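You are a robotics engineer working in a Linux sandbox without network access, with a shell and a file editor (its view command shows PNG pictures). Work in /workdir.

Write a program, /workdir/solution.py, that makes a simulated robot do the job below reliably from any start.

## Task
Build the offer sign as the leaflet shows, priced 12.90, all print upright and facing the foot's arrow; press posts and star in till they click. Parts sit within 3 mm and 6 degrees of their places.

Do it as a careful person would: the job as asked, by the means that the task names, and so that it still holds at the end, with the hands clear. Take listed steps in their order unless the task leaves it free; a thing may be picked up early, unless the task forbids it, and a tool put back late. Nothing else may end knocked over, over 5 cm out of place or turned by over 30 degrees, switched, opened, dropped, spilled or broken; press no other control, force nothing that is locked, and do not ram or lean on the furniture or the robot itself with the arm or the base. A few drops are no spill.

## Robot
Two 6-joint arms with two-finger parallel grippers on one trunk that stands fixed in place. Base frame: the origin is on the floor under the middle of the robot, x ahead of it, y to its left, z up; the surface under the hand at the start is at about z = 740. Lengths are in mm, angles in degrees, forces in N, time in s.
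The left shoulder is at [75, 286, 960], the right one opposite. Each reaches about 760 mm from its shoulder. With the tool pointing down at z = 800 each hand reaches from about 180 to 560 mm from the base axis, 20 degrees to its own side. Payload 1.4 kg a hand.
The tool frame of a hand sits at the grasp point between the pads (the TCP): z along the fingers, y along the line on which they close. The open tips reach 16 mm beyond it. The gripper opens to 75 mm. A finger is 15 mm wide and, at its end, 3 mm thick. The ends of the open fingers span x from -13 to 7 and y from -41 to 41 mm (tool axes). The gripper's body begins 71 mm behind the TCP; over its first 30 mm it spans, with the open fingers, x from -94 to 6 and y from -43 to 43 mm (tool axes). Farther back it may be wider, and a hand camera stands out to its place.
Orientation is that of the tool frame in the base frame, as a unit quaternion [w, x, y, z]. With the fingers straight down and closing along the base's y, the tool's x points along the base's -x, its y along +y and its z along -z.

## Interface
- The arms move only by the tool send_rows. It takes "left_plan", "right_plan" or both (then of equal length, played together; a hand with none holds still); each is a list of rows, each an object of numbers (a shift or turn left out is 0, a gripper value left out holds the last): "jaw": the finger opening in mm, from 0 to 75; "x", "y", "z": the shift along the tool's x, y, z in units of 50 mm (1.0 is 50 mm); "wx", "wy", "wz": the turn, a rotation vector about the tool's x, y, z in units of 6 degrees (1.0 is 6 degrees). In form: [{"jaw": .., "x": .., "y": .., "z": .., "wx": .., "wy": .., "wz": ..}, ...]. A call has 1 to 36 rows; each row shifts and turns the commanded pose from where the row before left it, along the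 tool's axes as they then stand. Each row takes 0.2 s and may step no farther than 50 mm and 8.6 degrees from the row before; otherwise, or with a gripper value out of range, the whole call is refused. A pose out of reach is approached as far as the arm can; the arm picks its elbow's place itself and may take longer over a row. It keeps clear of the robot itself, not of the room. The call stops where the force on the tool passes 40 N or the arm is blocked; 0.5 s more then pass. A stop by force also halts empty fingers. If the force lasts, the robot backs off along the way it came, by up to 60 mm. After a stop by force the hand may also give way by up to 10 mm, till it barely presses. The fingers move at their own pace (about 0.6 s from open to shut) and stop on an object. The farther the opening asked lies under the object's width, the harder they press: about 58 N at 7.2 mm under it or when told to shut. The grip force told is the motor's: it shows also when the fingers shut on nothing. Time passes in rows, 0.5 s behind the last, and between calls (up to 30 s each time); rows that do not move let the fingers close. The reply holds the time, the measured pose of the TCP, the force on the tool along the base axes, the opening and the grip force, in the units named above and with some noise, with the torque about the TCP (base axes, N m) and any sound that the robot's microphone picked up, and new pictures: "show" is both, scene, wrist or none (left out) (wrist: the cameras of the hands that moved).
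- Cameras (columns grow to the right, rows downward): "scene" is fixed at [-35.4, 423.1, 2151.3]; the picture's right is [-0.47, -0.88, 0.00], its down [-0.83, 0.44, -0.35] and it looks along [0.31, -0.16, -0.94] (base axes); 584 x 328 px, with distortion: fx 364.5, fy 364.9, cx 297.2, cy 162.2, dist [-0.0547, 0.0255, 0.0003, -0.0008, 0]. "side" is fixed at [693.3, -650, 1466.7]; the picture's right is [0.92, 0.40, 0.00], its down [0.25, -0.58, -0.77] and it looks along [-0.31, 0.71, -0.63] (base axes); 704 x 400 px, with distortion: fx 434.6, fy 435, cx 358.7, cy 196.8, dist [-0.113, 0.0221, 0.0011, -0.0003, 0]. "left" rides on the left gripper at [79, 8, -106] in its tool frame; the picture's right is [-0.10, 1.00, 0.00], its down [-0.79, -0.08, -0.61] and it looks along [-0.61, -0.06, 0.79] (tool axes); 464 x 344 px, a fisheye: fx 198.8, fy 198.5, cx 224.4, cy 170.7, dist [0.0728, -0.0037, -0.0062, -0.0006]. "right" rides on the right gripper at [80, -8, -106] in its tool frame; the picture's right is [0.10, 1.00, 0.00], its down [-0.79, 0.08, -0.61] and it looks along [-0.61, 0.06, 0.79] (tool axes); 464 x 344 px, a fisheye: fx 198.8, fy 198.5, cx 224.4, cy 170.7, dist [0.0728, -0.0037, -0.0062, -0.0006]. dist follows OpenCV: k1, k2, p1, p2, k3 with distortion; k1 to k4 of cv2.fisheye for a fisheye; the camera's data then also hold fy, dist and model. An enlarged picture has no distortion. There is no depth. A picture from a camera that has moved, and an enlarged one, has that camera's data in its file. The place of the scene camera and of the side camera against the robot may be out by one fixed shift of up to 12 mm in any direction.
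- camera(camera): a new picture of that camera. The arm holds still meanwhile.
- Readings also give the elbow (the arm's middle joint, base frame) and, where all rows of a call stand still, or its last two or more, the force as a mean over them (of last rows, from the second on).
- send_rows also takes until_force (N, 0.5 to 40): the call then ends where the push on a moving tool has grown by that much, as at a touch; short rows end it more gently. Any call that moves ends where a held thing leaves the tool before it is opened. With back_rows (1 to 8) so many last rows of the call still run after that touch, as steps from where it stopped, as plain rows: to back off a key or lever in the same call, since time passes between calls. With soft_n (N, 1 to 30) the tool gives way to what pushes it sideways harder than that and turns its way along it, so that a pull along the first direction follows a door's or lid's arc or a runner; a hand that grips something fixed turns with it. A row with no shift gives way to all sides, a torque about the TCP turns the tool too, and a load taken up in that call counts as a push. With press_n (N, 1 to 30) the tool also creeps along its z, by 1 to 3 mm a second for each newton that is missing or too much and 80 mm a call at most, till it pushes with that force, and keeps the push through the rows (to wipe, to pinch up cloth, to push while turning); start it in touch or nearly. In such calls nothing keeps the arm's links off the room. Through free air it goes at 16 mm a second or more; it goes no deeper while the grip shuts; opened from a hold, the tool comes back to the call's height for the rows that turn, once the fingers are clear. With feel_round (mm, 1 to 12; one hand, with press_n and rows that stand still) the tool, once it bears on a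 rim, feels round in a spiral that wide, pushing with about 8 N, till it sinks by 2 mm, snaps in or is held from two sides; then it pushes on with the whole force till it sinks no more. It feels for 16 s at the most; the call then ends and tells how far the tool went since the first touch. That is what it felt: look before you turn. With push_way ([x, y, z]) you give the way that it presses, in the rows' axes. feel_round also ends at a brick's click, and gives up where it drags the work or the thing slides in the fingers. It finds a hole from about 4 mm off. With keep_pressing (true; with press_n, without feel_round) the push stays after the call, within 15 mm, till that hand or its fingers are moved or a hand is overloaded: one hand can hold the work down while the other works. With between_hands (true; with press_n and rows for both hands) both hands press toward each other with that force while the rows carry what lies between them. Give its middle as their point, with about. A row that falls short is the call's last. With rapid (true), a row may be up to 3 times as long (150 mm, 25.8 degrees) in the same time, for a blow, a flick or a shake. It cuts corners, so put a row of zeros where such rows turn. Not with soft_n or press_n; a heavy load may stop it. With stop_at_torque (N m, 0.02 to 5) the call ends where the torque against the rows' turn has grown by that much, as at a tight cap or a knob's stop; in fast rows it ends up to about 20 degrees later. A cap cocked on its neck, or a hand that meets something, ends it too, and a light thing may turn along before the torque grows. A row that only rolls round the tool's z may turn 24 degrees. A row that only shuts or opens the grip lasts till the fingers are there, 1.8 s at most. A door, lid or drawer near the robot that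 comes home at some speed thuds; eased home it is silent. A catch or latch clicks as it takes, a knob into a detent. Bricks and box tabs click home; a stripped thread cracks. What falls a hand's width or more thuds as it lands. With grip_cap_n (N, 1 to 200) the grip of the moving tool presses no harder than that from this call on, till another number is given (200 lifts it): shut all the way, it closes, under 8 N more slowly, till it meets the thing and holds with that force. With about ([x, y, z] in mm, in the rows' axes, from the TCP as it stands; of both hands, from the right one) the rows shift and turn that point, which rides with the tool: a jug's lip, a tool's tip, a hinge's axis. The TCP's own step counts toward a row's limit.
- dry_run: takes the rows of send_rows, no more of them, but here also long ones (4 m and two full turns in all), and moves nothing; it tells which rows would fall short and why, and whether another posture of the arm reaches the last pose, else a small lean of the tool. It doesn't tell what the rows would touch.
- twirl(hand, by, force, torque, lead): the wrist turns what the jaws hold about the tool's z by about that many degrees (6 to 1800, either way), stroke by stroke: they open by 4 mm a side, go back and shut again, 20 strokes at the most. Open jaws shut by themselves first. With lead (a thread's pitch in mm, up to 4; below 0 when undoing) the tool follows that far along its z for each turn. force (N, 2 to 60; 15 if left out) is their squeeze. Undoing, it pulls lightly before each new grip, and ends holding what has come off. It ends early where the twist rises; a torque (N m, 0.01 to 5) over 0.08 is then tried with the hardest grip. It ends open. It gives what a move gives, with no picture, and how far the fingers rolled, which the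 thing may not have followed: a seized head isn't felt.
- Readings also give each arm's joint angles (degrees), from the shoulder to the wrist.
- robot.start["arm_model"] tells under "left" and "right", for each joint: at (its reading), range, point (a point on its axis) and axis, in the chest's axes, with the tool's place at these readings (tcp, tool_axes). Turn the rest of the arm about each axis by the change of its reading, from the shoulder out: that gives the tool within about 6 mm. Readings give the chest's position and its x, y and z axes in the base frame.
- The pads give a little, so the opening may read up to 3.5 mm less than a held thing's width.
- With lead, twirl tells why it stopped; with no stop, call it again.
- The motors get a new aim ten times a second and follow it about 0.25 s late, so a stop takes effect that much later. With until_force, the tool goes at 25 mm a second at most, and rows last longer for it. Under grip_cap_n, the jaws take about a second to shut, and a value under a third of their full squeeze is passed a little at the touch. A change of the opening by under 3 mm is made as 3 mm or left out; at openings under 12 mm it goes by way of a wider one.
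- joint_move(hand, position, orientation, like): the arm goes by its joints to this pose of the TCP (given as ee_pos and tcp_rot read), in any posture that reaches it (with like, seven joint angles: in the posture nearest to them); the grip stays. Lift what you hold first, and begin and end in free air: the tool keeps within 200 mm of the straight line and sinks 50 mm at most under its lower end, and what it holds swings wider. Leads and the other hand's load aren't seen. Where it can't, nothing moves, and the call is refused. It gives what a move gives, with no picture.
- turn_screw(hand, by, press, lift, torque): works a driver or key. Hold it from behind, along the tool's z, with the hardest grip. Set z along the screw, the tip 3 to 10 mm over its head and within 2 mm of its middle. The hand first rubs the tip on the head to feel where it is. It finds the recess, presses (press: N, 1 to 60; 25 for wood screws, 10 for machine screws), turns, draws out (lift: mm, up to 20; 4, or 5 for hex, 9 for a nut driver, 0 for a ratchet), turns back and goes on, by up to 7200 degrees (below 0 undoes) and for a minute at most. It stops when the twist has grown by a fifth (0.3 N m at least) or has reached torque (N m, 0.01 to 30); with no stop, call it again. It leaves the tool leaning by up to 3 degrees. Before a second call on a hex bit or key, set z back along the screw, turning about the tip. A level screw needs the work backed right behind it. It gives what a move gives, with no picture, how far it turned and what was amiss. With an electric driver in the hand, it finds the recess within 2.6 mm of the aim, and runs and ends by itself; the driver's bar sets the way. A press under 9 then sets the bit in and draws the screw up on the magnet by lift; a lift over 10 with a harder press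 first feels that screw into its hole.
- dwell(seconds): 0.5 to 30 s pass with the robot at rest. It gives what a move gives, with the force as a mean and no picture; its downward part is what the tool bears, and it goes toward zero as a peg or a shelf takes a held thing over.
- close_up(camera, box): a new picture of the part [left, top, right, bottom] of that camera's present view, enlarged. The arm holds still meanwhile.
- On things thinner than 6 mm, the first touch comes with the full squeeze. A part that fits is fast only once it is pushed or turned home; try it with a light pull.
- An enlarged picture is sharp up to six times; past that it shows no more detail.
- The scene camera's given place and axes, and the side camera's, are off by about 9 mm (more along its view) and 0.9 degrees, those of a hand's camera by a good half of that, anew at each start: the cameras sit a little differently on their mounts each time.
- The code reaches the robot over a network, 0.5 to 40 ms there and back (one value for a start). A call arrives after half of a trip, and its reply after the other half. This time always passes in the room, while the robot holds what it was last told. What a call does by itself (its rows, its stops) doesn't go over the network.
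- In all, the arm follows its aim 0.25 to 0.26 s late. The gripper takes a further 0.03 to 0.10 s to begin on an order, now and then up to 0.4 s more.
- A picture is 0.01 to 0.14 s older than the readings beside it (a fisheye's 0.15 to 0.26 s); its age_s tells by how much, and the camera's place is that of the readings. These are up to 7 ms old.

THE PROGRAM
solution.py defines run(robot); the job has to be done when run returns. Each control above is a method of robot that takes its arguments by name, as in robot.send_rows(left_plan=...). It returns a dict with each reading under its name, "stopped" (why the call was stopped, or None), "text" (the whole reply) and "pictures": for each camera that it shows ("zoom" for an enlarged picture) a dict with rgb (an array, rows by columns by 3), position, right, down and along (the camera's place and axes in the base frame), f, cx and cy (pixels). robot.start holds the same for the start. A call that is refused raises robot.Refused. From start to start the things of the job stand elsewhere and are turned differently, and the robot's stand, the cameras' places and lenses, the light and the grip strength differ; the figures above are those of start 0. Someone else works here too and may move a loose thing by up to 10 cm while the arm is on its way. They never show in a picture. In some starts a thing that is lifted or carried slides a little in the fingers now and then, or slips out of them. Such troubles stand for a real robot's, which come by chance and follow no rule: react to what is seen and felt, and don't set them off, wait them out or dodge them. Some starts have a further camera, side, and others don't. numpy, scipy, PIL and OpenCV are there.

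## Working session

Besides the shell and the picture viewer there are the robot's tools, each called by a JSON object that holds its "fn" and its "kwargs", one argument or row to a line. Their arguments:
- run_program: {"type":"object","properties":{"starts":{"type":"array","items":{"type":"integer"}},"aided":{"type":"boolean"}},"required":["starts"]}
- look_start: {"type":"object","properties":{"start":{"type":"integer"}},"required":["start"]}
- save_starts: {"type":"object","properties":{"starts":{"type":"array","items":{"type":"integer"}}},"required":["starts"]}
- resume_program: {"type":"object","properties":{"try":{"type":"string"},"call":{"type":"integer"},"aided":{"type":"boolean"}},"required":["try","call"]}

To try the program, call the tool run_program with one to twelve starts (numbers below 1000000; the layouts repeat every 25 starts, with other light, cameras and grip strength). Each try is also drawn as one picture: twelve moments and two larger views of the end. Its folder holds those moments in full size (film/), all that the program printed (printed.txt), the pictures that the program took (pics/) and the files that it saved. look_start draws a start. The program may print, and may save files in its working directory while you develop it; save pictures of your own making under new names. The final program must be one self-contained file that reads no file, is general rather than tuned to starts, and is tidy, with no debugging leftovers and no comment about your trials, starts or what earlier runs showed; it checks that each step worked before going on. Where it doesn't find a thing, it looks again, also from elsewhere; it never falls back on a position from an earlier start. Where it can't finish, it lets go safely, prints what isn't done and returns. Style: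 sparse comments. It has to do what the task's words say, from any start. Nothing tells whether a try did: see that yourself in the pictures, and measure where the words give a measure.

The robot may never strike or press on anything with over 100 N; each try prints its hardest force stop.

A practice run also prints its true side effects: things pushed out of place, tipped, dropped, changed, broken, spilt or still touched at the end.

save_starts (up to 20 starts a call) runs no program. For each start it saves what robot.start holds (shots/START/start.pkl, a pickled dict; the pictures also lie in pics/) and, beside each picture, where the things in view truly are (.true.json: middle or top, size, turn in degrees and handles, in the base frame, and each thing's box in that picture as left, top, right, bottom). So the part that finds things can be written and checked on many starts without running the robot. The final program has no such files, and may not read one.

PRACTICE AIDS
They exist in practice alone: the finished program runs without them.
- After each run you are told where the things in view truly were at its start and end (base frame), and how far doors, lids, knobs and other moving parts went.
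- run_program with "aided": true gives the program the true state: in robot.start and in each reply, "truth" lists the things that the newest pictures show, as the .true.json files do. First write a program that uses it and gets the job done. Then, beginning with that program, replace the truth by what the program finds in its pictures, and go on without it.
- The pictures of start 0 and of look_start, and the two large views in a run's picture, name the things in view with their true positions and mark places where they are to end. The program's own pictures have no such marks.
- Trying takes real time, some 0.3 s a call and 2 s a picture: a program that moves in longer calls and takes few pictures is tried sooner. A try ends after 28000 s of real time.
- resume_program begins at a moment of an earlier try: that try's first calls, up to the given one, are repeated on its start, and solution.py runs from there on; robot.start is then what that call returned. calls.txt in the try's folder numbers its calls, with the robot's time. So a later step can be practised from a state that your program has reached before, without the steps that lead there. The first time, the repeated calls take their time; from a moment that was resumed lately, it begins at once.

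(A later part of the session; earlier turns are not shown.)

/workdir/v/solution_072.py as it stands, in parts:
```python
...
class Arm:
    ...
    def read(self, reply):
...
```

```bash
cd /workdir && cp v/solution_072.py solution.py && sed -n 255,300p src/i_build.py; grep -n "def bear" -A32 src/e_arm.py
```

```text
        if giver.held is part:
            arm.weight = step.kind.weight
            self.release(giver, part, SPARE, True)
            return self.check_grip(step, self.arms, outline(part), tag='passed')
        if step.entered:
            return
        arm.weight, upright = step.kind.weight, arm.hand.pose
        arm.bear(0, 2, 0)
        for _ in range(3):
            self.glide(arm, shift(z=rise) @ upright, 6, free=False, rest=3)
            log('lifted', arm.opening)
            self.check_grip(step, [arm], outline(part), tag='held')
            if part.pose[2, 3] > top - 9:
                return
            rise += top - part.pose[2, 3]
        raise Trouble(f'the {part.name} does not come up')

    def choose(self, step):
        offers = {arm: step.takes(self, arm, self.without(step.part)) for arm in self.arms if arm.held in (None, step.part)}
        way = step.best(self, self.foot.pose, offers, self.without(step.part, *self.family(self.foot)))
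        if way:  # dev
            p = apply(way.grip, PAD)  # dev
            log("==", step.part.name, way.arm.side, 'm%.0f x%.0f z%.0f yaw%.0f p%.0f r%.0f s%.0f' % (way.merit, p[0], p[2], np.degrees(np.arctan2(-way.grip[0, 1], way.grip[1, 1])), np.degrees(np.arccos(-way.grip[2, 2])), norm(delta(way.take, way.grip)[3:]), way.short), way.corner)
        return way

    def host(self, step):
        """What a part goes into, and its seat in that thing's axes."""
        host = self.cassette if step.kind is TILE_KIND else self.rail if step.kind is STAR_KIND else self.foot
        return host, inv(self.seats.get(host, np.eye(4))) @ step.way.seat

    def mouth(self, step):
        """The part's pose as its end is level with the mouth that it enters."""
        host, seat = self.host(step)
        return host.pose @ seat @ shift(z=step.depth)

    def over(self, step, height, aside=1.0, lean=1.0, twist=0.0, x=0.0):
        """The hand's pose that holds the part over its mouth."""
        swing = shift(x) @ turn(z=twist, about=step.corner())
        return self.mouth(step) @ swing @ leaned(step.kind, step.way.corner, height, aside, lean) @ inv(step.part.local)

    def tip(self, step):
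        """How far the leading corner is beyond the two walls that it is to meet, and how deep in the mouth."""
        signs = step.way.corner
        return (apply(inv(self.mouth(step)) @ step.part.pose, step.corner()) - step.corner()) * np.r_[signs + (signs == 0), -1]

    def depth(self, step):
261:    def bear(self, strain, rows=3, rest=1):
262-        """Brings the aim's lead to this strain, from where the joints now stand."""
263-        aims = list(np.linspace(self.q + self.lead(), self.q + self.hang(self.q) + strain, rows + 1)[1:])
264-        self.send(aims + aims[-1:] * rest)
265-
266-    def strength(self, q, point):
267-        """The push down on a point beyond which the aim's lead is taken for a blocked arm."""
268-        strain = self.strain(-15 * EZ, point, q=q)
269-        here, there = forward(self.base, np.array([q, q + strain]))[-1][..., :3, 3]
270-        return 15 * np.minimum(12.4 / np.abs(strain).max(-1), 105 / np.linalg.norm(there - here, axis=-1))
271-
272-    def stand_gap(self, aims):
273-        """The robot keeps even its aims clear of its stand."""
274-        return gaps(*self.balls(aims), [STAND], floor=0)
275-
276-    def relax(self):
277-        self.bear(0, 2 + int(np.abs(self.lead()).max() / 4))
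278-        self.bear(0, 1)
```

```bash
cd /workdir && cat > solution.py <<'EOF'
def run(robot):
    print('\n'.join(l for l in robot.start['text'].splitlines() if not l.startswith(('right', 'chest'))))
EOF
```

```text
(no output)
```

{"fn": "resume_program", "kwargs": {
  "try": "runs/072_start353",
  "call": 555
}}

```text
start 353: the program ran to its end; ended at 999 s after 0 calls; force stops 1, the hardest at 40 N; side effects: sign head is still touched; picture: runs/074_start353/film.png
truly, at the start (base frame, mm): sign foot middle [529.0, 158.0, 757.0], turned -24.0 degrees; name slat middle [547.0, 434.0, 769.0], turned -70.0 degrees; header slat middle [598.0, 452.0, 769.0], turned -70.0 degrees; price cassette middle [378.0, 407.0, 778.0], turned -76.0 degrees; figure nine tile middle [400.0, -184.0, 780.0], turned -79.0 degrees; figure one tile middle [427.0, -322.0, 780.0], turned -79.0 degrees; figure zero tile middle [463.0, -172.0, 780.0], turned -79.0 degrees; figure two tile middle [476.0, -241.0, 780.0], turned -79.0 degrees; top rail middle [637.0, -144.0, 749.0], turned -106.0 degrees; sign post middle [737.0, -314.0, 846.0], turned -99.0 degrees; sign post middle [749.0, -235.0, 846.0], turned -99.0 degrees; sale star middle [495.0, 415.0, 788.0], turned -70.0 degrees; figure five tile middle [413.0, -253.0, 780.0], turned -79.0 degrees; figure seven tile middle [490.0, -309.0, 780.0], turned -79.0 degrees; end cap middle [399.0, -632.0, 751.0], turned -178.0 degrees; tile block middle [445.0, -247.0, 751.0], turned -79.0 degrees
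truly, at the end (base frame, mm): sign foot middle [389.0, 52.0, 757.0], turned -79.0 degrees; name slat middle [389.0, 52.0, 795.0], turned -79.0 degrees; header slat middle [577.0, 445.0, 781.0], turned -70.0 degrees; price cassette middle [388.0, 53.0, 854.0], turned -79.0 degrees; figure nine tile middle [392.0, 29.0, 856.0], turned -80.0 degrees; figure one tile middle [376.0, 118.0, 856.0], turned -79.0 degrees; figure zero tile middle [400.0, -13.0, 856.0], turned -79.0 degrees; figure two tile middle [384.0, 76.0, 856.0], turned -79.0 degrees; top rail middle [637.0, -144.0, 749.0], turned -106.0 degrees; sign post middle [370.0, 156.0, 851.0], turned -80.0 degrees; sign post middle [408.0, -52.0, 851.0], turned 100.0 degrees; sale star middle [496.0, 416.0, 788.0], turned -70.0 degrees; slat block middle [547.0, 434.0, 750.0], turned -70.0 degrees; leaflet middle [833.0, 340.0, 873.0], turned -82.0 degrees
time_s: 999.4
left_ee_pos: [590.6, 458.9, 806.7]
left_tcp_rot: [0.167, 0.573, 0.801, -0.051]
left_ft_force: [5.8, 1.4, -0.8]
left_mean force: [-29.39, -9.73, -0.67]
left_torque: [0.05, 0.11, 0.01]
left_gripper_width: 4.2
left_grasp_force: 54.2
left_joint angles: [-17.9, 74.0, 0.0, 25.7, 73.3, 71.1, -88.0]
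left_elbow: [320.2, 384.2, 1033.0]
left joints allow a turn about the tool's z of: [20.0, 0.0]
stops so far: 1, the hardest at 40 N
stopped in row 11 (left hand): the force on the tool passed its limit at 40 N (the readings are from after the stop); the commanded pose is now the measured one
```

```bash
cd /workdir && cp v/solution_072.py solution.py; grep -n "except Trouble" -B8 -A4 src/i_build.py | sed -n 14,80p
```

```text
(no output)
```

```bash
cd /workdir && cmp solution.py v/solution_072.py && cmp solution.py runs/072_start373/solution.py && echo same-as-tested; python3 -c "import ast;ast.parse(open('solution.py').read());print('parses')"; grep -n "^import\|^from" solution.py; echo '--- leftovers:'; grep -nE "truth|# dev|\bopen\(|pickle|imwrite|imread|np\.load|trace\(|DBG" solution.py; echo '--- prints:'; grep -n "print(" solution.py | grep -v "footprint\|check_print\|def "; echo '--- comments on trials:'; grep -nE "#.*\b(start [0-9]|trial|earlier run|layout)" solution.py; tail -12 solution.py
```

```text
same-as-tested
parses
2:import copy
3:import functools
4:import itertools
5:import re
6:from typing import NamedTuple
8:import cv2
9:import numpy as np
10:from scipy.ndimage import maximum_filter1d
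11:from scipy.sparse.csgraph import dijkstra
12:from scipy.spatial import ConvexHull, KDTree
13:from scipy.spatial.distance import cdist
14:from scipy.spatial.transform import Rotation
--- leftovers:
34:    s, c = np.linalg.norm(v), (np.trace(R) - 1) / 2
--- prints:
2853:                print('While leaving off:', trouble)
2860:        print('The sign is built.')
2862:        print('Had to stop:', trouble)
2863:        print('Not done:', ', '.join(step.part.name for step in job.undone()) or 'the whole sign')
--- comments on trials:
                print('While leaving off:', trouble)


def run(robot):
    job = Job(robot)
    try:
        job.build()
        print('The sign is built.')
    except Exception as trouble:
        print('Had to stop:', trouble)
        print('Not done:', ', '.join(step.part.name for step in job.undone()) or 'the whole sign')
    job.withdraw()
```

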